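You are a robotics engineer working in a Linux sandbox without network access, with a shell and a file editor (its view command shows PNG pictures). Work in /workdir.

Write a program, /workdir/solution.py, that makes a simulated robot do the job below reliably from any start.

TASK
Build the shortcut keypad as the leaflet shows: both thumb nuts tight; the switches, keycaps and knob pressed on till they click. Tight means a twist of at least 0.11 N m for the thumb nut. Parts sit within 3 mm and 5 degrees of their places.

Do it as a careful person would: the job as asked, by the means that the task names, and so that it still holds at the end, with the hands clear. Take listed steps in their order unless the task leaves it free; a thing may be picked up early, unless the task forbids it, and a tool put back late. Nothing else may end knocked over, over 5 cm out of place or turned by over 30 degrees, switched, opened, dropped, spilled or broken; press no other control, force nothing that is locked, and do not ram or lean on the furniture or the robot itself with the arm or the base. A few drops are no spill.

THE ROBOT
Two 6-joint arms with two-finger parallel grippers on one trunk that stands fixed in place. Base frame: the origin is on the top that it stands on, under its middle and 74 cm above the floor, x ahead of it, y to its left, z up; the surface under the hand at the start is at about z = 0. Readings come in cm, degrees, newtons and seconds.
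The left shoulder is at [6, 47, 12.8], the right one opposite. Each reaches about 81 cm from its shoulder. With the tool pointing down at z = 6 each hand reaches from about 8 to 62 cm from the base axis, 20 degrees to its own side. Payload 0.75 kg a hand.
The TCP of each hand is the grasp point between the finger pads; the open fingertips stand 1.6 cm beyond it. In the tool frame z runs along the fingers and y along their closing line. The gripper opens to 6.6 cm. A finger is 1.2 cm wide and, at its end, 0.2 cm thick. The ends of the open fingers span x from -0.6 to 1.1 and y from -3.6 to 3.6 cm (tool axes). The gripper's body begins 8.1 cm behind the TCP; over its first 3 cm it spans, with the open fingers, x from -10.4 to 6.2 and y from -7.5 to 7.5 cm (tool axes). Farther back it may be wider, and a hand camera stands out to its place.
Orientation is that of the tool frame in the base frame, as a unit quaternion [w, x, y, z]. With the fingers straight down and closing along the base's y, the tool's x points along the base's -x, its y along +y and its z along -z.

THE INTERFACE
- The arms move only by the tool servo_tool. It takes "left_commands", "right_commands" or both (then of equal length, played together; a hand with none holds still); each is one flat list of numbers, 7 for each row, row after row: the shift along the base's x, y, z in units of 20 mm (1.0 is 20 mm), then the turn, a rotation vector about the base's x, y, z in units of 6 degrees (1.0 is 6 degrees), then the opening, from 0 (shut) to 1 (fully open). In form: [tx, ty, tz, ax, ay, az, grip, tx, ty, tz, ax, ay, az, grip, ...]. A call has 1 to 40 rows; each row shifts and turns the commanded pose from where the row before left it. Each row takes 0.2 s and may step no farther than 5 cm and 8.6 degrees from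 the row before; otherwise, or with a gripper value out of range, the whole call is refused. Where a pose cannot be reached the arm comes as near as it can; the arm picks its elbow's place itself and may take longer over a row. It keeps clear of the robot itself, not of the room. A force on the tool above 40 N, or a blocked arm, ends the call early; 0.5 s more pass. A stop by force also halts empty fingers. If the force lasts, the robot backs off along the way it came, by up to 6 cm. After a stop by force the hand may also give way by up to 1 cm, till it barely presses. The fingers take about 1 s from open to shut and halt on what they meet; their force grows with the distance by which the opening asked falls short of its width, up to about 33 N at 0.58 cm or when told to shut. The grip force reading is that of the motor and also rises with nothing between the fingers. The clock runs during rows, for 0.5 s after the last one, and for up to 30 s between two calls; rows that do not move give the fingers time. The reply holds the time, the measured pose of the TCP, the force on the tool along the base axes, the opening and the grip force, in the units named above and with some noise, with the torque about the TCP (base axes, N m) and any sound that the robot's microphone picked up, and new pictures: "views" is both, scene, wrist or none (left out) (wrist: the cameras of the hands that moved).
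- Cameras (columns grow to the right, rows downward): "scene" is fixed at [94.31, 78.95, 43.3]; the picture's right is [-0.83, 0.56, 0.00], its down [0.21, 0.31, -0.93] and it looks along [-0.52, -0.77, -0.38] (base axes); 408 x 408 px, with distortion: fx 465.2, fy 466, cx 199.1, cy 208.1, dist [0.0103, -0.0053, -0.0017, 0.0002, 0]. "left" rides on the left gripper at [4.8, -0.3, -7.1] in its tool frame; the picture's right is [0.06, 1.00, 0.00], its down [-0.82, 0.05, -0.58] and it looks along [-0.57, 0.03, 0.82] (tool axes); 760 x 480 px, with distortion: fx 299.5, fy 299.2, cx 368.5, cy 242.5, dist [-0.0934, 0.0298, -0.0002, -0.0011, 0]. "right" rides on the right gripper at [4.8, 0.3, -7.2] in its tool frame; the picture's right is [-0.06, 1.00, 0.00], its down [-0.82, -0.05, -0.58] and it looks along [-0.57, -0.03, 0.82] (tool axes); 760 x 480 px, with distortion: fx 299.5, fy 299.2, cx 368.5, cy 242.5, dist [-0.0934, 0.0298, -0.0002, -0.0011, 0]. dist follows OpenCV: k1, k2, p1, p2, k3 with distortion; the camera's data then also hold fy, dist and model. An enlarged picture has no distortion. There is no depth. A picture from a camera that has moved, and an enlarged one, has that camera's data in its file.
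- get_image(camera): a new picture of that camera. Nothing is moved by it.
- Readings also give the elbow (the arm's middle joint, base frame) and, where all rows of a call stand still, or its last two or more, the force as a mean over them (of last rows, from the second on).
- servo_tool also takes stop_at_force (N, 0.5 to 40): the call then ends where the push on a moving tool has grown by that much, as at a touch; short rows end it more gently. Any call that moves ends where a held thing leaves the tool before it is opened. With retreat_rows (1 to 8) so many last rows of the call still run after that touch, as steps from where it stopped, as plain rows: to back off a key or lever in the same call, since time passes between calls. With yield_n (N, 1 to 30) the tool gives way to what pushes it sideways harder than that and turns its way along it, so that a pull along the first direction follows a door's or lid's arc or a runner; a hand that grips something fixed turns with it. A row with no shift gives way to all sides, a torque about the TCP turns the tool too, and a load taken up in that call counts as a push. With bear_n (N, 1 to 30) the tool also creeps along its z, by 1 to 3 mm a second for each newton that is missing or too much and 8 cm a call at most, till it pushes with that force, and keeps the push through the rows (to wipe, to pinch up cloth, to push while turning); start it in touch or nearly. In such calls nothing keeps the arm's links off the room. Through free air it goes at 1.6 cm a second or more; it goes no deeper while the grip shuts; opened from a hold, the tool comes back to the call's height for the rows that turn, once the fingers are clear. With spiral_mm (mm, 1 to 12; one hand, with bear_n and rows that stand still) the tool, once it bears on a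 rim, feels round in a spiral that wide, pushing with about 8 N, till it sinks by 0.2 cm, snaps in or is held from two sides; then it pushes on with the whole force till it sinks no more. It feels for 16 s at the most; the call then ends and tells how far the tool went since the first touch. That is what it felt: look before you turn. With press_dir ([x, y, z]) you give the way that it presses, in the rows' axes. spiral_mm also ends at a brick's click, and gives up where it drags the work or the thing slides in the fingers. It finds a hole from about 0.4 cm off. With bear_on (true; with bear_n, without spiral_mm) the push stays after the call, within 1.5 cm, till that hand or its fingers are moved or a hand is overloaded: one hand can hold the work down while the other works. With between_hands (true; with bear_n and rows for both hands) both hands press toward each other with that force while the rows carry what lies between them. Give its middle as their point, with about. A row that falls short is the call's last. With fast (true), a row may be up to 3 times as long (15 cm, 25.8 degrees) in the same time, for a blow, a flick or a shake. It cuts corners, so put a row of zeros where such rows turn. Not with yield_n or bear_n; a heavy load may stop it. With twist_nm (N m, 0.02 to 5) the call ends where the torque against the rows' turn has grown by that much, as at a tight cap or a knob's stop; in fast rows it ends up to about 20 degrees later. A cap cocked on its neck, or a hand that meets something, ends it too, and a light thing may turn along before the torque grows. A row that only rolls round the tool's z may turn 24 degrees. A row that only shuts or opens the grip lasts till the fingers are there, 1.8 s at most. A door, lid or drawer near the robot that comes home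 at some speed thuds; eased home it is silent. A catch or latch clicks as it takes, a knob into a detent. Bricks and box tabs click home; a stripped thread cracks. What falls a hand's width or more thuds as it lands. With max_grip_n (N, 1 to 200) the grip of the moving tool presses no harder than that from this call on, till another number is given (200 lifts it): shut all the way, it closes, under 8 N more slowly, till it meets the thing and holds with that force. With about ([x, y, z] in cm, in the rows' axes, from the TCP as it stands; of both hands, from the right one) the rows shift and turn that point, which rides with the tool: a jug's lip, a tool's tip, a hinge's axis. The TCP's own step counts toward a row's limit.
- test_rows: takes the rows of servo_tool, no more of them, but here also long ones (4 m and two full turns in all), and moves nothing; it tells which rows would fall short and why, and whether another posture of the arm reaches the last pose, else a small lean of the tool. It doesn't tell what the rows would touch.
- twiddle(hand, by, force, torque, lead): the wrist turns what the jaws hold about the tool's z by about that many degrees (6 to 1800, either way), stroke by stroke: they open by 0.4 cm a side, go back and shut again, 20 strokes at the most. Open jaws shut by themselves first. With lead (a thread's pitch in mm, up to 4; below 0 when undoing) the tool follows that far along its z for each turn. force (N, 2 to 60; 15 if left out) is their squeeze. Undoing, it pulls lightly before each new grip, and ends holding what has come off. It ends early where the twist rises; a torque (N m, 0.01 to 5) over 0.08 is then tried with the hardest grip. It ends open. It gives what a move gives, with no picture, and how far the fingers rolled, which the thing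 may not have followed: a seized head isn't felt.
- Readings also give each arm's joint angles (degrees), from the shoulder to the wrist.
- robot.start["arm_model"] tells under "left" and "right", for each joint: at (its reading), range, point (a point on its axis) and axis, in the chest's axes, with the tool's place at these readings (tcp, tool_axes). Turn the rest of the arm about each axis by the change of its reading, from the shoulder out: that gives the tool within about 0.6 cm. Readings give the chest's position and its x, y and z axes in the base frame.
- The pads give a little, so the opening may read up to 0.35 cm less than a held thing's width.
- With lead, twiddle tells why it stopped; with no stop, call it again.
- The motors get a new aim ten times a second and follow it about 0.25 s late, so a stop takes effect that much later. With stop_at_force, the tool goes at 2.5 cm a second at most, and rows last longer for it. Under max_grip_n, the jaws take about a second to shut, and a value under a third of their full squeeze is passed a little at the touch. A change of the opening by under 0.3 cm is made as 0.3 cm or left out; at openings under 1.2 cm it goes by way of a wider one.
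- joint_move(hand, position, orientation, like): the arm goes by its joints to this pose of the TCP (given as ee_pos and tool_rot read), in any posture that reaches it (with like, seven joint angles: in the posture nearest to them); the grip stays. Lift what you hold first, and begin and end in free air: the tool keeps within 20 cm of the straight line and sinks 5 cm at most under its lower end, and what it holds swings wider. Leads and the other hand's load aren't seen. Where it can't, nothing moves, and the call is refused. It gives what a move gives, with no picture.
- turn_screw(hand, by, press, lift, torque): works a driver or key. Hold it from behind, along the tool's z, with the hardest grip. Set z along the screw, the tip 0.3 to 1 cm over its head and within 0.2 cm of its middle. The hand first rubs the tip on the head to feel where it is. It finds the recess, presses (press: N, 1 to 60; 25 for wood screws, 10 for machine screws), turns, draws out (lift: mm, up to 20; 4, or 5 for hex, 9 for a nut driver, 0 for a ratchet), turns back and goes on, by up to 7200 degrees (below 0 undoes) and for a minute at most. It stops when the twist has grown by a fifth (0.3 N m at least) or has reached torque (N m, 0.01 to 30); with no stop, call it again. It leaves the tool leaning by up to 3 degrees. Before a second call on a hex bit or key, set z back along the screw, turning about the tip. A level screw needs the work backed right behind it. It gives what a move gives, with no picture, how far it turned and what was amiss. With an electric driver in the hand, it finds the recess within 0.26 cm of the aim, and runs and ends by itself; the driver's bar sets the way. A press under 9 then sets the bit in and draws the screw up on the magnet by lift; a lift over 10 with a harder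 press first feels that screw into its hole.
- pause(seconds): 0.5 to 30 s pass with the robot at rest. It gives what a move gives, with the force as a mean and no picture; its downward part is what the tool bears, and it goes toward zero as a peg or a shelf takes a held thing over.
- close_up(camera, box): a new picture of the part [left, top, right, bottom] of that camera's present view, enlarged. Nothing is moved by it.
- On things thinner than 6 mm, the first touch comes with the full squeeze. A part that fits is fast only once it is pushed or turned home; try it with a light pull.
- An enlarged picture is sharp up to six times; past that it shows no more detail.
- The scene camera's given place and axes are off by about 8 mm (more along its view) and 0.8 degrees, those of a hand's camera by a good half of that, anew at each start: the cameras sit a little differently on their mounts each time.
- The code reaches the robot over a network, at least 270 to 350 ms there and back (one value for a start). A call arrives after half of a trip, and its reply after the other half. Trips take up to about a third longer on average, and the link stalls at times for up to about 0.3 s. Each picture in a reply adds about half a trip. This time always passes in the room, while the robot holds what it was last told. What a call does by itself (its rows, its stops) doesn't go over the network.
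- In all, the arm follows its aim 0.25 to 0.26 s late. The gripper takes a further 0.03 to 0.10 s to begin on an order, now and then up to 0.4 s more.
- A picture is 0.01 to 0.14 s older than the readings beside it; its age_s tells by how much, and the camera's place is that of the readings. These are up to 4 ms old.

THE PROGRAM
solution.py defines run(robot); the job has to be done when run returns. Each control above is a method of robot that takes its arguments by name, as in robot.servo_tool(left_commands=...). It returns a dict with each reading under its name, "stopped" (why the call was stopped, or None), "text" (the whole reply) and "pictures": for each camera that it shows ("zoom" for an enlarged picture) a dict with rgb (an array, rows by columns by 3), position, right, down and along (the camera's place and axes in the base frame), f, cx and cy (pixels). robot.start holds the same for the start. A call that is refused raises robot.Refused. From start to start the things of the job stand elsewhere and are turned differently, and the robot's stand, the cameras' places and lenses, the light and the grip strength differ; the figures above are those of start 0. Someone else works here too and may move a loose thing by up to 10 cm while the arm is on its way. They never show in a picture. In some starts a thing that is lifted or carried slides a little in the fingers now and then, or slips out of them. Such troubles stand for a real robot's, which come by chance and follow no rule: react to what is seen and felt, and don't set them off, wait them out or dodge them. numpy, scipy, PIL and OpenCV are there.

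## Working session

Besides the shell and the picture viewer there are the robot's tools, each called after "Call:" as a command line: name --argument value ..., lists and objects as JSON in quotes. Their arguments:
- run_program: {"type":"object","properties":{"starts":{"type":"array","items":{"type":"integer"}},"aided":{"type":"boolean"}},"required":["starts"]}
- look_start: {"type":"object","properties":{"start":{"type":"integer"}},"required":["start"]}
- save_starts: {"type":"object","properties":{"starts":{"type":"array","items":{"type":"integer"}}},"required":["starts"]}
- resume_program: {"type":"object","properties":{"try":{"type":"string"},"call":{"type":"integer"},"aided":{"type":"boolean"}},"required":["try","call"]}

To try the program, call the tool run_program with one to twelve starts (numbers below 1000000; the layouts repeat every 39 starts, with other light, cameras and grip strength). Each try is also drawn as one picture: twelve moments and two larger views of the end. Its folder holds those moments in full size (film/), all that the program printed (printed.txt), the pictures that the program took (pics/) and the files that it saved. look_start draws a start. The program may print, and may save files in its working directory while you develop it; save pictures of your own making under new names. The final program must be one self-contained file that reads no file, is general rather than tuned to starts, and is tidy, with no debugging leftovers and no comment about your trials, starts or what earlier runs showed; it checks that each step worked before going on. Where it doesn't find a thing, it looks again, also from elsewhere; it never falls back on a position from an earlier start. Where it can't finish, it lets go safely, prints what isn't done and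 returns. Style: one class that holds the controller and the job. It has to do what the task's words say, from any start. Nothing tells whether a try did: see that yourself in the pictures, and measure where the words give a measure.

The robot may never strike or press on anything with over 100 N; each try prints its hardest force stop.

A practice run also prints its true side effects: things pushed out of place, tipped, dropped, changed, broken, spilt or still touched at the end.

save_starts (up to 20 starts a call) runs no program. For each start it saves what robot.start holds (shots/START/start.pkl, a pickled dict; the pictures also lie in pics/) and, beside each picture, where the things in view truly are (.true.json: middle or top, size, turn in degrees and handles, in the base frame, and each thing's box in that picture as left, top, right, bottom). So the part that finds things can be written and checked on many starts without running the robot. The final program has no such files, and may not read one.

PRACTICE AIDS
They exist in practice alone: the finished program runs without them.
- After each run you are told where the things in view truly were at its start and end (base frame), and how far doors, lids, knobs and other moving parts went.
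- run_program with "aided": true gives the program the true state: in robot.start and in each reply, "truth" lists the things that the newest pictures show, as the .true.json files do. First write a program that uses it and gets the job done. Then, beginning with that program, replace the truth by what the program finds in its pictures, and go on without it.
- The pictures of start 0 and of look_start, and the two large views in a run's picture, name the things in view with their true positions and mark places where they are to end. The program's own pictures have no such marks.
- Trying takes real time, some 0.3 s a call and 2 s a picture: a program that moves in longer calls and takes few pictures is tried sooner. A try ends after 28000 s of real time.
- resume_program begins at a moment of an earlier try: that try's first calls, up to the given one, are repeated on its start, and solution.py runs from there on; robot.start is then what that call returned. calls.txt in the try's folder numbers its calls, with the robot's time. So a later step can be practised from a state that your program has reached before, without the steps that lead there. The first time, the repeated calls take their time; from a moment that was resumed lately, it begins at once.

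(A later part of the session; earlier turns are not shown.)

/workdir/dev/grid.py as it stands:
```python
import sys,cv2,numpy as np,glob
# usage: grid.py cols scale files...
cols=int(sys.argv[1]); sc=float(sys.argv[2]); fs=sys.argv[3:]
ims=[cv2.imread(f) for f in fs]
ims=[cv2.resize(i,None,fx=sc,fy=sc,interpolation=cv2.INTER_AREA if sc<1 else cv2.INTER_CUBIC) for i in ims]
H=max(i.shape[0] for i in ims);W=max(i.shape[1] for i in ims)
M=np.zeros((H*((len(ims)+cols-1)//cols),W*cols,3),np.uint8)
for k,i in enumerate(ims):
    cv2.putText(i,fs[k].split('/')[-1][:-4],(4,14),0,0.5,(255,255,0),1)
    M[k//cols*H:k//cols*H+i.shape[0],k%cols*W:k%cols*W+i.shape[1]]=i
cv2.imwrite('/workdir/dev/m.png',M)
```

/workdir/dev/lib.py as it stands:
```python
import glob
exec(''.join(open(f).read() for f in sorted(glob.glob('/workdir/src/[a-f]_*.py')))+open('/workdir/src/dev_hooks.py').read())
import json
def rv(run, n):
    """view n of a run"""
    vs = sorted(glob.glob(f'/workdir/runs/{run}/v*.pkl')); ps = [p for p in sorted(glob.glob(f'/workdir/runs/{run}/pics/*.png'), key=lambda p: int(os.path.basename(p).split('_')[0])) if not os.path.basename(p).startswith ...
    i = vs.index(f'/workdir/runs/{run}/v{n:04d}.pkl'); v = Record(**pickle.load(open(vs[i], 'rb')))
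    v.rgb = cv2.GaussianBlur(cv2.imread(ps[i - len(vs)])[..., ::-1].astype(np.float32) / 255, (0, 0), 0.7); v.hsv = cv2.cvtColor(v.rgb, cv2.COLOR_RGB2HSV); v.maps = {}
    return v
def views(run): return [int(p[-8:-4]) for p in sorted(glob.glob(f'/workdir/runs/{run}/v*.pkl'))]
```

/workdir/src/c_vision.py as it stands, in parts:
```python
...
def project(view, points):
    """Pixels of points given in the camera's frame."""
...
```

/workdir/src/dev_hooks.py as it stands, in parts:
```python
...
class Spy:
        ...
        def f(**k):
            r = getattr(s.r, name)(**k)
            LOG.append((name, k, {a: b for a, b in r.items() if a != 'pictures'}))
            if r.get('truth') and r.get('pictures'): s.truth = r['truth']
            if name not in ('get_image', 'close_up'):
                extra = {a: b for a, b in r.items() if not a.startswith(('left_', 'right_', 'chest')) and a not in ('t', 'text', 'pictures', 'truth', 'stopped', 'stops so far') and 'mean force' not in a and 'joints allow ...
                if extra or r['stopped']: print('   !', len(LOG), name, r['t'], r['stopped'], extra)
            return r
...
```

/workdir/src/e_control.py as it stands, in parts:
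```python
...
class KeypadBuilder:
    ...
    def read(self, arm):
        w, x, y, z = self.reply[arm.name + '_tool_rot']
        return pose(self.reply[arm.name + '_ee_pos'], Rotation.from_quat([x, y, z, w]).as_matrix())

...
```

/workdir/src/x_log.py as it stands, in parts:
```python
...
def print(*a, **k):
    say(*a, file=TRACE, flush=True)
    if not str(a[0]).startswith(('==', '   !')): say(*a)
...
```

```bash
cd /workdir/dev; cat > t35.py <<'E'
import glob,re,numpy as np,sys
# relative error of held part vs case at the last sighting before the first probe
H=dict(nut=.65,switch=.75,knob=.85)
for p in sorted(glob.glob(f'/workdir/runs/{sys.argv[1]}*/trace.txt')):
    L=open(p).read().split('\n'); o=[]
    for i,l in enumerate(L):
        if 'lower_on left' in l or 'lower_on right' in l:
            h=[x for x in L[i-5:i] if '. held' in x]; c=[x for x in L[i-4:i] if 'fit case' in x]
            if not h or not c: continue
            m=re.search(r'held (\w+) .* at \[(.*?)\] true \[(.*?)\] (\S+) (\S+)',h[-1]); k=re.search(r'fit \S+ \[(.*?)\].*true \[(.*?)\] (\S+)',c[-1])
            if not m or not k or m[1] in('board','plate'): continue
            a=np.array(m[2].split(),float); t=np.array(m[3].split(','),float); cf=np.array(k[1].split(),float); ct=np.array(k[2].split(','),float); cy=np.radians(float(k[3]))
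            def loc(p,c,y): d=p[:2]-c[:2]; return np.array([d@[np.cos(y),np.sin(y)],d@[-np.sin(y),np.cos(y)]])
            e=loc(t,ct,cy)-loc(a,cf,np.radians(cf[5]))
            if m[1] in sys.argv[2:]: o.append('%s(%.2f %.2f z%.2f t%s)'%(m[1][0],*e,t[2]-H.get(m[1],.59)-(a[2]-cf[2]),m[5]))
    print(p.split('/')[-2][4:],*o)
E
python3 t35.py 031 nut knob; python3 t35.py 031 red blue; python3 grid.py 2 1.0 ../runs/031_start7/v0127.jpg ../runs/031_start7/v0133.jpg
```

```text
start13 n(-0.05 0.01 z0.01 t0) n(-0.20 -0.01 z-0.02 t0) k(-0.07 0.05 z-0.16 t0)
start14 n(-0.02 0.02 z-0.05 t0) n(-0.13 -0.02 z-0.08 t1) k(-0.06 0.07 z-0.11 t1)
start16 n(-0.07 0.06 z-0.06 t0) n(-0.13 0.07 z0.03 t0)
start2 n(0.01 0.04 z-0.34 t0) n(0.01 0.02 z-0.02 t0) n(-0.01 0.23 z-0.14 t0) k(-0.08 -0.08 z-0.18 t1)
start20 n(0.02 -0.02 z0.05 t1) n(-0.07 0.10 z-0.05 t0) k(-0.02 0.03 z-0.15 t1)
start27 n(-0.12 -0.09 z-0.01 t1) n(-0.00 -0.08 z-0.13 t0) k(-0.03 -0.01 z-0.13 t1) k(-0.01 -0.11 z-0.13 t1)
start3 n(-0.10 0.06 z-0.07 t0) n(-0.07 -0.01 z-0.18 t1) k(0.01 0.05 z-0.17 t0)
start4 n(-0.05 0.04 z-0.01 t0) n(-0.18 -0.23 z0.16 t1)
start5 n(-0.26 0.07 z0.10 t0) n(-0.61 0.02 z1.33 t146) n(-0.40 0.06 z0.46 t150)
start6 n(-0.01 -0.00 z-0.05 t1) n(-0.12 0.00 z0.04 t0) k(-0.05 -0.14 z-0.16 t0)
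start7 n(-0.25 -0.04 z0.26 t0) n(-0.33 0.00 z0.79 t81) n(0.02 -0.06 z0.21 t180)
start8 n(-0.11 -0.02 z-0.08 t0) n(0.04 0.13 z-0.17 t1) k(-0.02 0.05 z-0.10 t1)
start13 r(0.01 -0.01 z-0.05 t0) b(-0.02 -0.06 z-0.06 t1)
start14 r(0.01 0.01 z-0.02 t1) b(0.06 0.18 z-0.16 t1)
start16
start2 r(0.03 0.03 z0.01 t1) b(-0.06 -0.11 z-0.10 t0)
start20 r(0.05 0.04 z-0.05 t1) b(0.02 0.01 z-0.06 t1)
start27 r(0.08 -0.04 z-0.08 t1) b(0.02 -0.07 z-0.04 t1)
start3 r(0.06 0.07 z-0.09 t1) b(-0.11 0.08 z-0.08 t1)
start4 r(0.13 -0.06 z-0.06 t0)
start5
start6 r(0.00 -0.03 z-0.05 t1) b(0.12 -0.04 z-0.02 t1)
start7
start8 r(-0.11 0.09 z-0.07 t1) b(-0.07 0.01 z-0.05 t1)
```

View /workdir/dev/m.png

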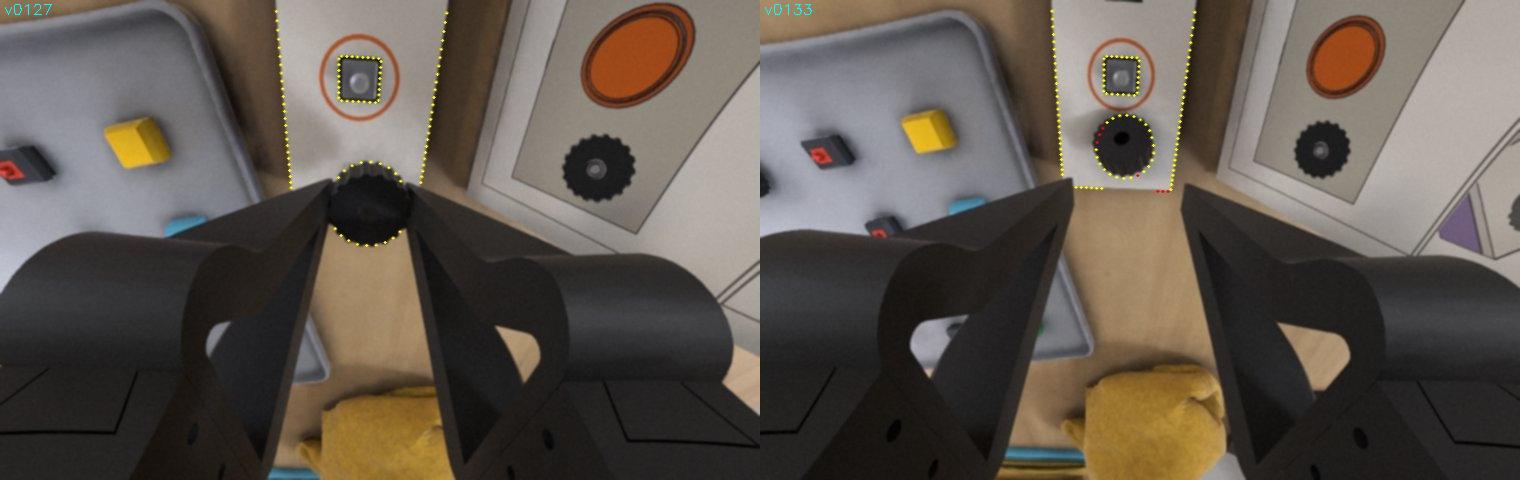

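```bash
cd /workdir/dev; cat > t36.py <<'E'
import glob,re,numpy as np,sys
for p in sorted(glob.glob(f'/workdir/runs/{sys.argv[1]}*/trace.txt')):
    L=open(p).read().split('\n'); o=[]; zs=[]
    for i,l in enumerate(L):
        if re.search(r' pick \w+ nut',l): zs=[]; rest=float(l.split('[')[1].split()[2]); tilt=l.split('[')[2].split()[4]; on=True; held=None
        if '. fit nut' in l and 'zs' in dir(): zs.append(float(l.split('[')[1].split()[2]))
        if 'clasp nut' in l and zs: z2=zs[:2]; zs=[]
        if 'lower_on left' in l or 'lower_on right' in l:
            h=[x for x in L[i-5:i] if '. held' in x]; c=[x for x in L[i-4:i] if 'fit case' in x]
            if not h or not c: continue
            m=re.search(r'held (\w+) .* at \[(.*?)\] true \[(.*?)\] (\S+) (\S+)',h[-1]); k=re.search(r'fit \S+ \[(.*?)\].*true \[(.*?)\] (\S+)',c[-1])
            if not m or not k or m[1]!='nut' or float(m[5])>5: continue
            a=np.array(m[2].split(),float); t=np.array(m[3].split(','),float); cf=np.array(k[1].split(),float); ct=np.array(k[2].split(','),float); cy=np.radians(float(k[3]))
            def loc(p,c,y): d=p[:2]-c[:2]; return np.array([d@[np.cos(y),np.sin(y)],d@[-np.sin(y),np.cos(y)]])
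            e=loc(t,ct,cy)-loc(a,cf,np.radians(cf[5]))
            mv=np.sum([np.array(re.search(r'moved \[(.*?)\]',x)[1].split(),float)[:3] for x in L[i-14:i] if 'held nut' in x],0)
            print(p.split('/')[-2][9:],l.split()[3],'tilt',tilt,'rest',rest,'seen-rest',np.round(np.subtract(z2,rest),2),'moved',mv.round(2),'ex %.2f dz %.2f'%(e[0],t[2]-.65-(a[2]-cf[2])))
E
python3 t36.py 031
```

```text
13 left tilt 25.00 rest 0.45 seen-rest [0.03 0.04] moved [0.02 0.   0.03] ex -0.05 dz 0.01
13 right tilt -0.00 rest 2.3 seen-rest [-0.03  0.02] moved [ 0.04  0.   -0.01] ex -0.20 dz -0.02
14 left tilt 12.00 rest 0.45 seen-rest [-0.02 -0.02] moved [ 0.    0.   -0.02] ex -0.02 dz -0.05
14 right tilt -0.00 rest 2.3 seen-rest [0.01 0.02] moved [0.05 0.   0.04] ex -0.13 dz -0.08
16 left tilt 25.00 rest 0.45 seen-rest [0.02 0.01] moved [0.01 0.   0.  ] ex -0.07 dz -0.06
16 right tilt -0.00 rest 2.3 seen-rest [-0.02 -0.01] moved [ 0.03  0.   -0.01] ex -0.13 dz 0.03
2 left tilt 12.00 rest 0.45 seen-rest [0. 0.] moved [-0.04  0.   -0.05] ex 0.01 dz -0.34
2 left tilt 12.00 rest 0.45 seen-rest [0.   0.01] moved [-0.03  0.02  0.03] ex 0.01 dz -0.02
2 left tilt 25.00 rest 0.45 seen-rest [0.03 0.03] moved [-0.01  0.    0.  ] ex -0.01 dz -0.14
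20 left tilt 25.00 rest 0.45 seen-rest [0.01 0.01] moved [-0.01  0.    0.02] ex 0.02 dz 0.05
20 right tilt -0.00 rest 2.3 seen-rest [-0.01 -0.04] moved [-0.03  0.   -0.06] ex -0.07 dz -0.05
27 left tilt -0.00 rest 0.45 seen-rest [-0.01 -0.01] moved [ 0.06  0.   -0.09] ex -0.12 dz -0.01
27 left tilt 25.00 rest 0.45 seen-rest [0.04 0.07] moved [0.02 0.   0.06] ex -0.00 dz -0.13
3 left tilt 25.00 rest 0.45 seen-rest [0.03 0.03] moved [0.02 0.   0.03] ex -0.10 dz -0.07
3 left tilt 25.00 rest 0.45 seen-rest [0.03 0.  ] moved [-0.01  0.   -0.01] ex -0.07 dz -0.18
4 left tilt 25.00 rest 0.45 seen-rest [0.03 0.04] moved [0.01 0.   0.06] ex -0.05 dz -0.01
4 right tilt -0.00 rest 2.3 seen-rest [-0.04  0.03] moved [0.09 0.   0.04] ex -0.18 dz 0.16
5 left tilt -0.00 rest 0.45 seen-rest [0.05 0.08] moved [0.07 0.   0.04] ex -0.26 dz 0.10
6 left tilt 25.00 rest 0.45 seen-rest [0.02 0.03] moved [-0.03  0.    0.03] ex -0.01 dz -0.05
6 right tilt -0.00 rest 2.3 seen-rest [ 0.   -0.04] moved [-0.08 -0.01 -0.06] ex -0.12 dz 0.04
7 left tilt -0.00 rest 0.45 seen-rest [0.06 0.09] moved [0.1  0.   0.08] ex -0.25 dz 0.26
8 left tilt 12.00 rest 0.45 seen-rest [0.02 0.02] moved [0.05 0.   0.01] ex -0.11 dz -0.08
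8 left tilt 25.00 rest 0.45 seen-rest [0.03 0.05] moved [0.06 0.   0.05] ex 0.04 dz -0.17
```

```bash
cd /workdir/dev; ls ../runs | grep "^01[5-9]\|^02[0-3]" | tr '\n' ' '; ls ../runs/016*/ | grep jpg | tr '\n' ' '; cat > t37.py <<'E'
from lib import *
ims=[]
for run,n in [('031_start7',120),('031_start7',123),('031_start7',138),('031_start7',144),('031_start7',161),('031_start7',169)]:
    if n not in views(run): n=max(k for k in views(run) if k<n)
    v=rv(run,n); f=[f for f in v.fits if f[0]=='nut'][-1]; c=project(v,f[1][None,:3,3]+f[1][:3,2]*.6)[0].astype(int)
    im=v.rgb[max(c[1]-60,0):c[1]+60,c[0]-60:c[0]+60]**.5; ims.append(cv2.resize(im,(400,400),interpolation=cv2.INTER_CUBIC))
cv2.imwrite('m.png',(np.clip(np.vstack([np.hstack(ims[:3]),np.hstack(ims[3:])])[...,::-1],0,1)*255).astype(np.uint8))
E
python3 t37.py
```

```text
015_start1 016_start1 017_start1 018_start1 019_start1 020_start1 021_start1 022_start1 023_start1 v115_tray.jpg v117_case.jpg v119_case.jpg v127_held.jpg v129_held.jpg v131_held.jpg v133_held.jpg v135_held.jpg v140_case.jpg v142_tray.jpg v144_nut.jpg v145_nutzoom.jpg v147_nut.jpg v148_nutzoom.jpg v158_nut_held.jpg 
```

View /workdir/dev/m.png

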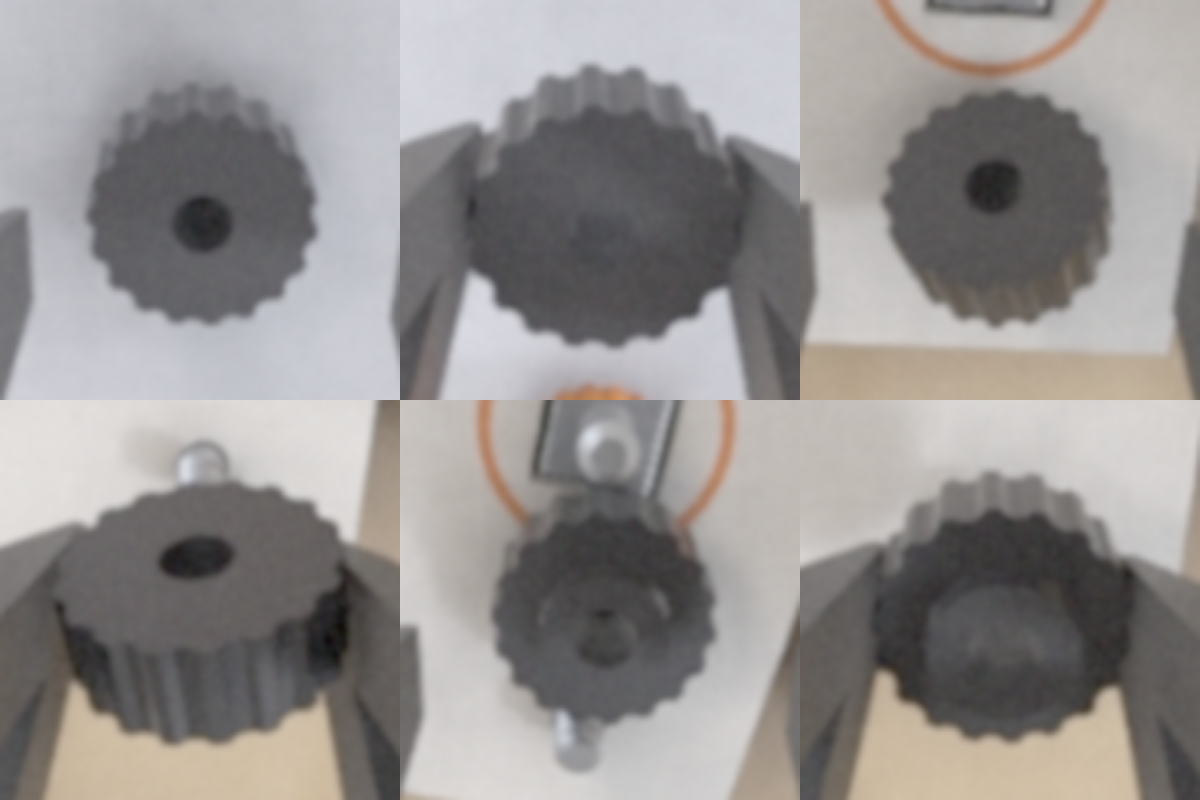

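```bash
cd /workdir; wc -l src/*.py; ls runs | tail -20
```

```text
  128 src/a_geometry.py
  106 src/b_shapes.py
  225 src/c_vision.py
   67 src/d_layout.py
   59 src/dev_hooks.py
  309 src/e_control.py
  638 src/f_job.py
   99 src/x_log.py
 1631 total
029_start12
029_start16
030_start0
030_start13
030_start16
030_start2
030_start35
030_start4
031_start13
031_start14
031_start16
031_start2
031_start20
031_start27
031_start3
031_start4
031_start5
031_start6
031_start7
031_start8
```

```bash
cd /workdir; cat src/e_control.py
```

```text
# ---------------------------------------------------------------- the controller and the job

PLAY = np.radians([0.17, 0.95, 0.35, 0.17, 0.2, 0.17])
SCATTER = np.r_[[0.04] * 3, np.radians([0.2] * 3)]
SETBACKS = (LookupError, RuntimeError)
LAYING, KEYING = 0, 3  # stages of the work; the two between them are the nuts
LONG_TILTS, SMALL_TILTS = (15, 25), (0, 12, 25)
CARRY_HEIGHT, LOOKOUT_HEIGHT = 6.0, 15.0
THREAD_START, NUT_PITCH, FREE_RUN = 2.93, 0.1, 1850
SEAT_TWIST, SNUG_TWIST = 0.13, 0.23  # N m as read, with the wrist's own friction
PROBES = [(0, 0), *circle(0.26, 0, sides=6)[[0, 3, 1, 4, 2, 5], :2], *circle(0.5, 0, sides=8)[[0, 3, 6, 1, 4, 7, 2, 5], :2]]
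NUDGES = np.vstack([np.outer((KEY_PITCH, -KEY_PITCH), np.eye(6)[0]),
                    np.random.default_rng(0).normal(size=(22, 6)) * (0.5, 0.3, 0.5, 0.03, 0.04, 0.02)])


def part_spec(title, width, pinch, seat, hover, probe=None, blocked=None, top=None, rest=TRAY_FLOOR, period=90):
    """How a part is handled.

    The fingers close on width, with their tips at pinch over its underside. Its underside waits at hover over the
    bench, is lowered to probe, stays above blocked if it has missed, and ends at seat. A part that clicks is
    pressed at top. It lies at rest on its tray, and looks the same again when turned by period (0 if round).
    """
    return Record(**locals())


PARTS = dict(
    case=part_spec('case', 5.38, 0.7, 0, 0, rest=0, period=360),
    weight=part_spec('brass weight', 1.6, 0.45, 0.42, 1.3, period=180),
    board=part_spec('board', 4.26, -0.5, 1.6, 3.6, 2.55, 2.88, rest=1.32, period=360),
    plate=part_spec('switch plate', 5.39, -0.4, 1.8, 3.6, 2.55, 2.88, rest=1.2, period=360),
    nut=part_spec('thumb nut', 2.44, 0.3, PLATE_TOP, 3.6, 2.6, 3.08, period=0),
    switch=part_spec('key switch', 1.56, 0.55, 1.82, 2.65, 1.8, 2.16, top=1.5),
    knob=part_spec('knob', 2.38, 0.35, 2.6, 3.8, 3.0, 3.28, top=1.7, period=0),
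    **{colour: part_spec(f'{colour} keycap', 1.77, 0.25, 2.98, 3.7, 2.85, 3.23, top=1.17) for colour in KEYS})
STEPS = [('weight', 0, 0), ('board', 0, 0), ('plate', 0, 0), *(('nut', x, y) for x, y in STUDS),
         *(('switch', x, 0) for x in KEYS.values()), *((colour, x, 0) for colour, x in KEYS.items()), ('knob', DIAL, 0)]


def alone(name):
    return [(SHAPES[name], np.eye(4))]


def is_part(view, name, found):
    """Whether a fit shows this part. A switch and a nut are both dark, but only the switch has a red middle."""
    if found.share < 0.6 or found.count < (45 if PARTS[name].period > 90 else 10):
        return False
    if name in ('switch', 'nut'):
        middle = project(view, carry(found.pose, oblong(0.4, 0.4, 1.3)))
        return (lookup(paint_map(view, 'red'), middle[None]).mean() > 0.3) == (name == 'switch')
    return name == 'plate' or painted(view, found.samples, (found.samples.at - 3 * found.samples.normal)[:, None]).mean() > 0.55


class KeypadBuilder:
    def __init__(self, robot):
        self.robot, self.reply = robot, robot.start
        self.arms = {name: self.new_arm(name) for name in ('left', 'right')}
        self.left, self.right = self.arms.values()
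        self.leaflet = flat(34, 21, 0, 90)  # a cautious stand-in till the leaflet has been seen
        self.case, self.case_lost, self.stage = None, False, None
        self.stray, self.stray_seen, self.clicked = None, False, False
        self.mounted, self.started, self.probes = [], {}, None

    # ------------------------------------------------------------ readings

    def new_arm(self, name):
        shoulder = np.add(self.reply['chest position'], self.reply['arm_model'][name]['point'][1])
        arm = Record(name=name, shoulder=shoulder, side=np.sign(shoulder[1]), grip=1.0, twist=np.zeros(3), lift=0.0,
                     seen_from=None, load=None, tray=None, parked=False,
                     play=np.r_[PLAY, np.zeros(6)], doubt=np.diag(np.r_[PLAY / 3, np.radians([0.1] * 6), [0] * 6] ** 2))
        self.forget_aim(arm, 0.2)
        view = view_of(self.reply['pictures'][name])
        arm.camera = Record(lens=view.lens, dist=view.dist, size=view.size)
        arm.eye = self.find_fingers(view, inv(view.pose) @ self.read(arm), self.opening(arm))
        return arm

    def call(self, control, **arguments):
        try:
            reply = getattr(self.robot, control)(**arguments)
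        except self.robot.Refused as refusal:
            for arm in self.arms.values():
                self.forget_aim(arm)
            raise RuntimeError(f'a call was refused ({refusal})') from refusal
        self.clicked |= any(sound in str(reply.get('heard')) for sound in ('snap', 'click'))
        self.reply = {**self.reply, **reply}
        return self.reply

    def read(self, arm):
        w, x, y, z = self.reply[arm.name + '_tool_rot']
        return pose(self.reply[arm.name + '_ee_pos'], Rotation.from_quat([x, y, z, w]).as_matrix())

    def opening(self, arm):
        return self.reply[arm.name + '_opening']

    @staticmethod
    def heading(arm, frame):
        x, y, _ = frame[:3, 3] - arm.shoulder
        return np.degrees(np.arctan2(y, x))

    def corrected(self, arm, frame, sense=1):
        """Where the tool truly is at a reading (or, with sense -1, what is read at a true pose)."""
        twist = flat(yaw=self.heading(arm, frame))[:3, :3] @ arm.twist
        return pose(frame[:3, 3] + sense * arm.lift * UP, turn(sense * twist) @ frame[:3, :3])

    def tool(self, arm):
        return self.corrected(arm, self.read(arm))

    # ------------------------------------------------------------ moving

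    def forget_aim(self, arm, shift=0.6):
        """The commanded pose is only known to lie near the reading; the next moves tell where."""
        arm.aim = self.read(arm)
        arm.doubt[12:], arm.doubt[:, 12:] = 0, 0
        arm.doubt[12:, 12:] = np.diag(np.r_[[shift] * 3, np.radians([1.0] * 3)] ** 2)

    def waypoints(self, arm, start, goal, pace):
        """Poses along the straight line, easing in and out, rolling the way that the wrist allows."""
        ends = []
        for frame in (start, goal):
            tilt = righting(-frame[:3, 2])
            heading = self.heading(arm, frame)
            ends.append(np.r_[frame[:3, 3], tilt, heading + wrap(yaw_of(turn(tilt) @ frame[:3, :3] @ DOWN) - heading)])
        change = ends[1] - ends[0]
        angle = np.hypot(np.degrees(norm(change[3:6])), change[6])
        count = int(max(norm(change[:3]) / pace, angle / 7, 2 * norm(change[:3]) ** 0.5 - 1.5)) + 1
        speed = np.minimum(np.minimum(np.arange(1, count + 3), np.arange(count + 2, 0, -1)) ** 1.5, 4)
        states = ends[0] + (np.cumsum(speed) / speed.sum())[:, None] * change
        return [pose(state[:3], turn(-state[3:6]) @ facing(state[6])) for state in states]

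    def send(self, arm, aims):
        """Plays a list of commanded poses, splitting steps that are too long."""
        rows = []
        for aim in aims:
            shift, twist = aim[:3, 3] - arm.aim[:3, 3], np.degrees(turn_of(aim[:3, :3] @ arm.aim[:3, :3].T))
            count = int(max(norm(shift) / 4.9, norm(twist) / 8.5)) + 1
            rows += [[*(shift / 2 / count), *(twist / 6 / count), arm.grip]] * count
            arm.aim = aim
        for first in range(0, len(rows), 40):
            if self.play_rows(arm, rows[first:first + 40]):
                self.forget_aim(arm)
                raise RuntimeError(f"the {arm.name} hand was stopped ({self.reply['stopped']})")
            if arm.load and not self.is_holding(arm):
                self.forget_aim(arm)
                raise RuntimeError(f'the {PARTS[arm.load.name].title} slipped out of the fingers')

    def play_rows(self, arm, rows, **options):
        arm.parked = False
        return self.call('servo_tool', **{arm.name + '_commands': np.ravel(rows).tolist()}, **options)['stopped']

    def is_holding(self, arm):
        return abs(self.opening(arm) - PARTS[arm.load.name].width + 0.1) < 0.42

    def move(self, arm, *goals, pace=2.5, touching=False):
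        """Moves the tool through these true poses, leading each joint by the play that its friction causes."""
        start = self.read(arm)
        first = joints = joints_for(arm.shoulder, start)
        sense, aims = np.zeros(6), []
        for goal in goals:
            goal = self.corrected(arm, goal, -1)
            for waypoint in self.waypoints(arm, start, goal, pace):
                wanted = joints_for(arm.shoulder, waypoint)
                sense = np.where(np.abs(wanted - joints) > 2e-5, np.sign(wanted - joints), sense)
                joints = wanted
                aims.append(chain(arm.shoulder, joints + sense * arm.play[:6] - arm.play[6:])[0])
            start = goal
        eased = aims[-1] if touching else chain(arm.shoulder, joints - arm.play[6:])[0]
        self.send(arm, aims + aims[-1:] * 2 + [eased])
        miss = between(start, self.read(arm))
        if norm(miss[:3]) > 3 or norm(miss[3:]) > 0.12:
            self.forget_aim(arm)
        elif not touching:
            self.learn_play(arm, first, sense, aims[-1])

    def travel(self, arm, goal, height):
        """Moves to a pose, crossing with the fingertips at least so high."""
        start = self.tool(arm)
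        ends = [raised(frame, max(height - carry(frame, UP * FINGERTIP)[2], 0)) for frame in (start, goal)]
        if norm((goal - start)[:2, 3]) < 1 and norm(between(start, goal)[3:]) < 0.1:
            ends = []
        self.move(arm, *(frame for frame, end in zip(ends, (start, goal)) if frame[2, 3] > end[2, 3] + 0.3), goal)

    def roll(self, arm, angle, step, lead=0.0, **options):
        """Turns the tool about its own axis, clockwise from above, sinking by lead for each turn. Gives the angle made."""
        count, axis, wrist = int(np.ceil(abs(angle) / step)), arm.aim[:3, 2], arm.name + '_joint angles'
        before = self.reply[wrist][-1]
        row = [*(axis * lead * angle / 720 / count), *(axis * angle / 6 / count), arm.grip]
        stopped = self.play_rows(arm, [row] * count, **options)
        made = arm.side * (before - self.reply[wrist][-1])
        arm.aim = arm.aim @ flat(0, 0, lead * angle / 360, angle)
        if stopped:
            self.forget_aim(arm, 0.3)
        return made

    def learn_play(self, arm, before, sense, aim):
        """A Kalman filter on each joint's play and droop, and on the error of the commanded pose as reckoned."""
        tool = self.read(arm)
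        joints = joints_for(arm.shoulder, tool)
        travel = np.degrees(norm((joints - before)[1:5]))
        drift = np.radians([0.003, 0.015, 0.008, 0.003, 0.003, 0.003, 0.008, 0.025, 0.02, 0.02, 0.02, 0.015])
        arm.doubt[:12, :12] += np.diag(drift ** 2) * (1 + travel)
        per_pose = inv(chain(arm.shoulder, joints)[1])
        moved = (sense != 0) & ((np.abs(joints - before) > np.radians(0.08)) | (PLAY < np.radians(0.25)))
        slopes = np.c_[-np.diag(sense), np.eye(6), per_pose[:, :3], per_pose[:, 3:] @ tool[:3, :3]][moved]
        surprise = (joints - joints_for(arm.shoulder, aim))[moved] - slopes[:, :12] @ arm.play
        noise = (per_pose * SCATTER ** 2 @ per_pose.T + np.eye(6) * np.radians(0.07) ** 2)[np.ix_(moved, moved)]
        gain = arm.doubt @ slopes.T @ inv(slopes @ arm.doubt @ slopes.T + noise)
        change = gain @ surprise
        arm.doubt -= gain @ slopes @ arm.doubt
        arm.play += change[:12]
        arm.play[:6] = np.clip(arm.play[:6], PLAY / 3, PLAY * 2)
        arm.aim = pose(arm.aim[:3, 3] + change[12:15], arm.aim[:3, :3] @ turn(change[15:]))

    def settle(self, arm, goal, tolerance=0.1, tries=6, span=1.0, height=0.15):
        """Moves till the readings put the tool, and what reaches span from it, at the goal.

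        The arm scatters by about half a millimetre, so a fine tolerance is met by trying again, ever more leniently.
        """
        for attempt in range(tries + 1):
            tool = self.tool(arm)
            miss = goal[:3, :3].T @ (carry(tool, UP * FINGERTIP) - carry(goal, UP * FINGERTIP))
            twist = turn_of(tool[:3, :3] @ goal[:3, :3].T)
            shift = goal[:3, :3] @ miss
            worst = max(np.hypot(norm(shift[:2]), 1.5 * span * twist[2]) / tolerance, abs(shift[2]) / height, norm(twist) / 0.02)
            if worst < 1 + (attempt / tries) ** 2:
                return True
            if attempt < tries:
                kept = twist * (1, 1, 0) * min(1, 0.007 / (norm(twist[:2]) + 1e-9)) * (norm(shift) < 1.5)
                self.move(arm, pose(goal[:3, 3], turn(kept) @ goal[:3, :3]), pace=1.5)
        return False

    def set_opening(self, arm, width):
        arm.grip = float(np.clip(width / FULL_OPENING, 0, 1))
        self.send(arm, [arm.aim] * 2)

    def park(self, arm):
        if not arm.parked:
            self.travel(arm, pinching((42, 36 * arm.side, LOOKOUT_HEIGHT), 0), LOOKOUT_HEIGHT - 2)
            arm.parked = True

    def make_way_for(self, arm):
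        self.park(self.left if arm is self.right else self.right)

    def spare(self, arm, tools):
        return leeway(arm.shoulder, self.leaflet, tools)

    # ------------------------------------------------------------ seeing

    @staticmethod
    def find_fingers(view, guess, opening):
        """The tool's pose in its camera's frame, from the fingers' outlines."""
        spread, fingers, fits = np.array([0.5, 0.5, 0.7, 0.4, 0.4, 0.4]), jaws(np.eye(4), opening), []
        for farther in np.arange(-3, 4) * 0.06:
            start = pose(guess[:3, 3] * (1 + farther), guess[:3, :3])
            rough = fit(view, fingers, start, spread, search=36, reaches=(16, 12, 8, 5), prior=guess)
            fits.append(fit(view, fingers, rough.pose, spread, reaches=(5, 3, 2), prior=guess))
        return max(fits, key=lambda found: found.share).pose

    def look(self, arm, around=None, width=None):
        """A picture from a hand's camera, enlarged to a field so many cm wide around a point if one is given."""
        if around is None:
            view = view_of(self.call('get_image', camera=arm.name)['pictures'][arm.name])
        else:
            whole, size = arm.camera, arm.camera.size
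            point = carry(arm.eye @ inv(self.tool(arm)), [around])
            half = size / 2 * np.clip(width * whole.lens[0, 0] / point[0, 2] / size[0], 0.2, 0.9)
            middle = np.clip(project(whole, point)[0], half, size - half)
            box = [int(value) for value in (*(middle - half), *(middle + half))]
            view = view_of(self.call('close_up', camera=arm.name, box=box)['pictures']['zoom'])
        view.arm, view.reading = arm, self.read(arm)
        view.blockers = jaws(arm.eye, self.opening(arm))
        view.pose = self.corrected(arm, view.reading) @ inv(arm.eye)
        return view

    def level(self, view, group, guess, slack=1.0, others=()):
        """Fits a large thing that lies flat, and corrects the hand's tilt and height by it."""
        arm = view.arm
        doubt = 3.0
        if arm.seen_from is not None:
            change = between(arm.seen_from, view.reading)
            tilted = np.degrees(norm(arm.seen_from[:3, 2] - view.reading[:3, 2]))
            doubt = min(doubt, 0.3 + 0.03 * norm(change[:3]) + 0.05 * tilted + 0.3 * abs(change[5]))
        found = self.locate(view, group, guess, np.array([slack, slack, 0.25 * doubt, doubt, doubt, 4 * slack]), others, 24)
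        found.levelled = found.share > 0.55 and found.count > 40
        if found.levelled:
            tool = self.corrected(arm, view.reading)
            twist = turn(righting(found.place[:3, 2])) @ tool[:3, :3] @ view.reading[:3, :3].T
            arm.twist = flat(yaw=-self.heading(arm, tool))[:3, :3] @ turn_of(twist)
            arm.lift += guess[2, 3] - (self.corrected(arm, view.reading) @ inv(arm.eye) @ found.pose)[2, 3]
            arm.seen_from = view.reading
            view.pose = self.corrected(arm, view.reading) @ inv(arm.eye)
            found.place = view.pose @ found.pose
        return found

    @staticmethod
    def locate(view, group, guess, spread, others=(), restarts=0):
        """Fits a group near its guessed place in the room, starting anew nearby while much of it is unconfirmed."""
        to_camera = inv(view.pose)
        start = to_camera @ guess
        search = np.clip(2 * max(spread[:3]) * view.lens[0, 0] / norm(start[:3, 3]), 6, 120)
        reaches = [reach for reach in (30, 20, 12, 8) if reach < 0.7 * search] + [5, 3, 2.5, 2]
        others = view.blockers + [(shape, to_camera @ place) for shape, place in others]
        found = fit(view, group, start, np.array(spread), others, search, reaches)
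        for nudge in NUDGES[:restarts]:
            if 0.3 < found.share < 0.92:
                wider = np.maximum(spread, (1, 1, 0.5, 2, 2, 4))
                other = fit(view, group, stepped(found.pose, nudge), wider, others, 0, (8, 5, 3, 2.5, 2), start)
                found = other if other.count > 1.04 * found.count and other.share > found.share else found
        found.place = view.pose @ found.pose
        return found
```

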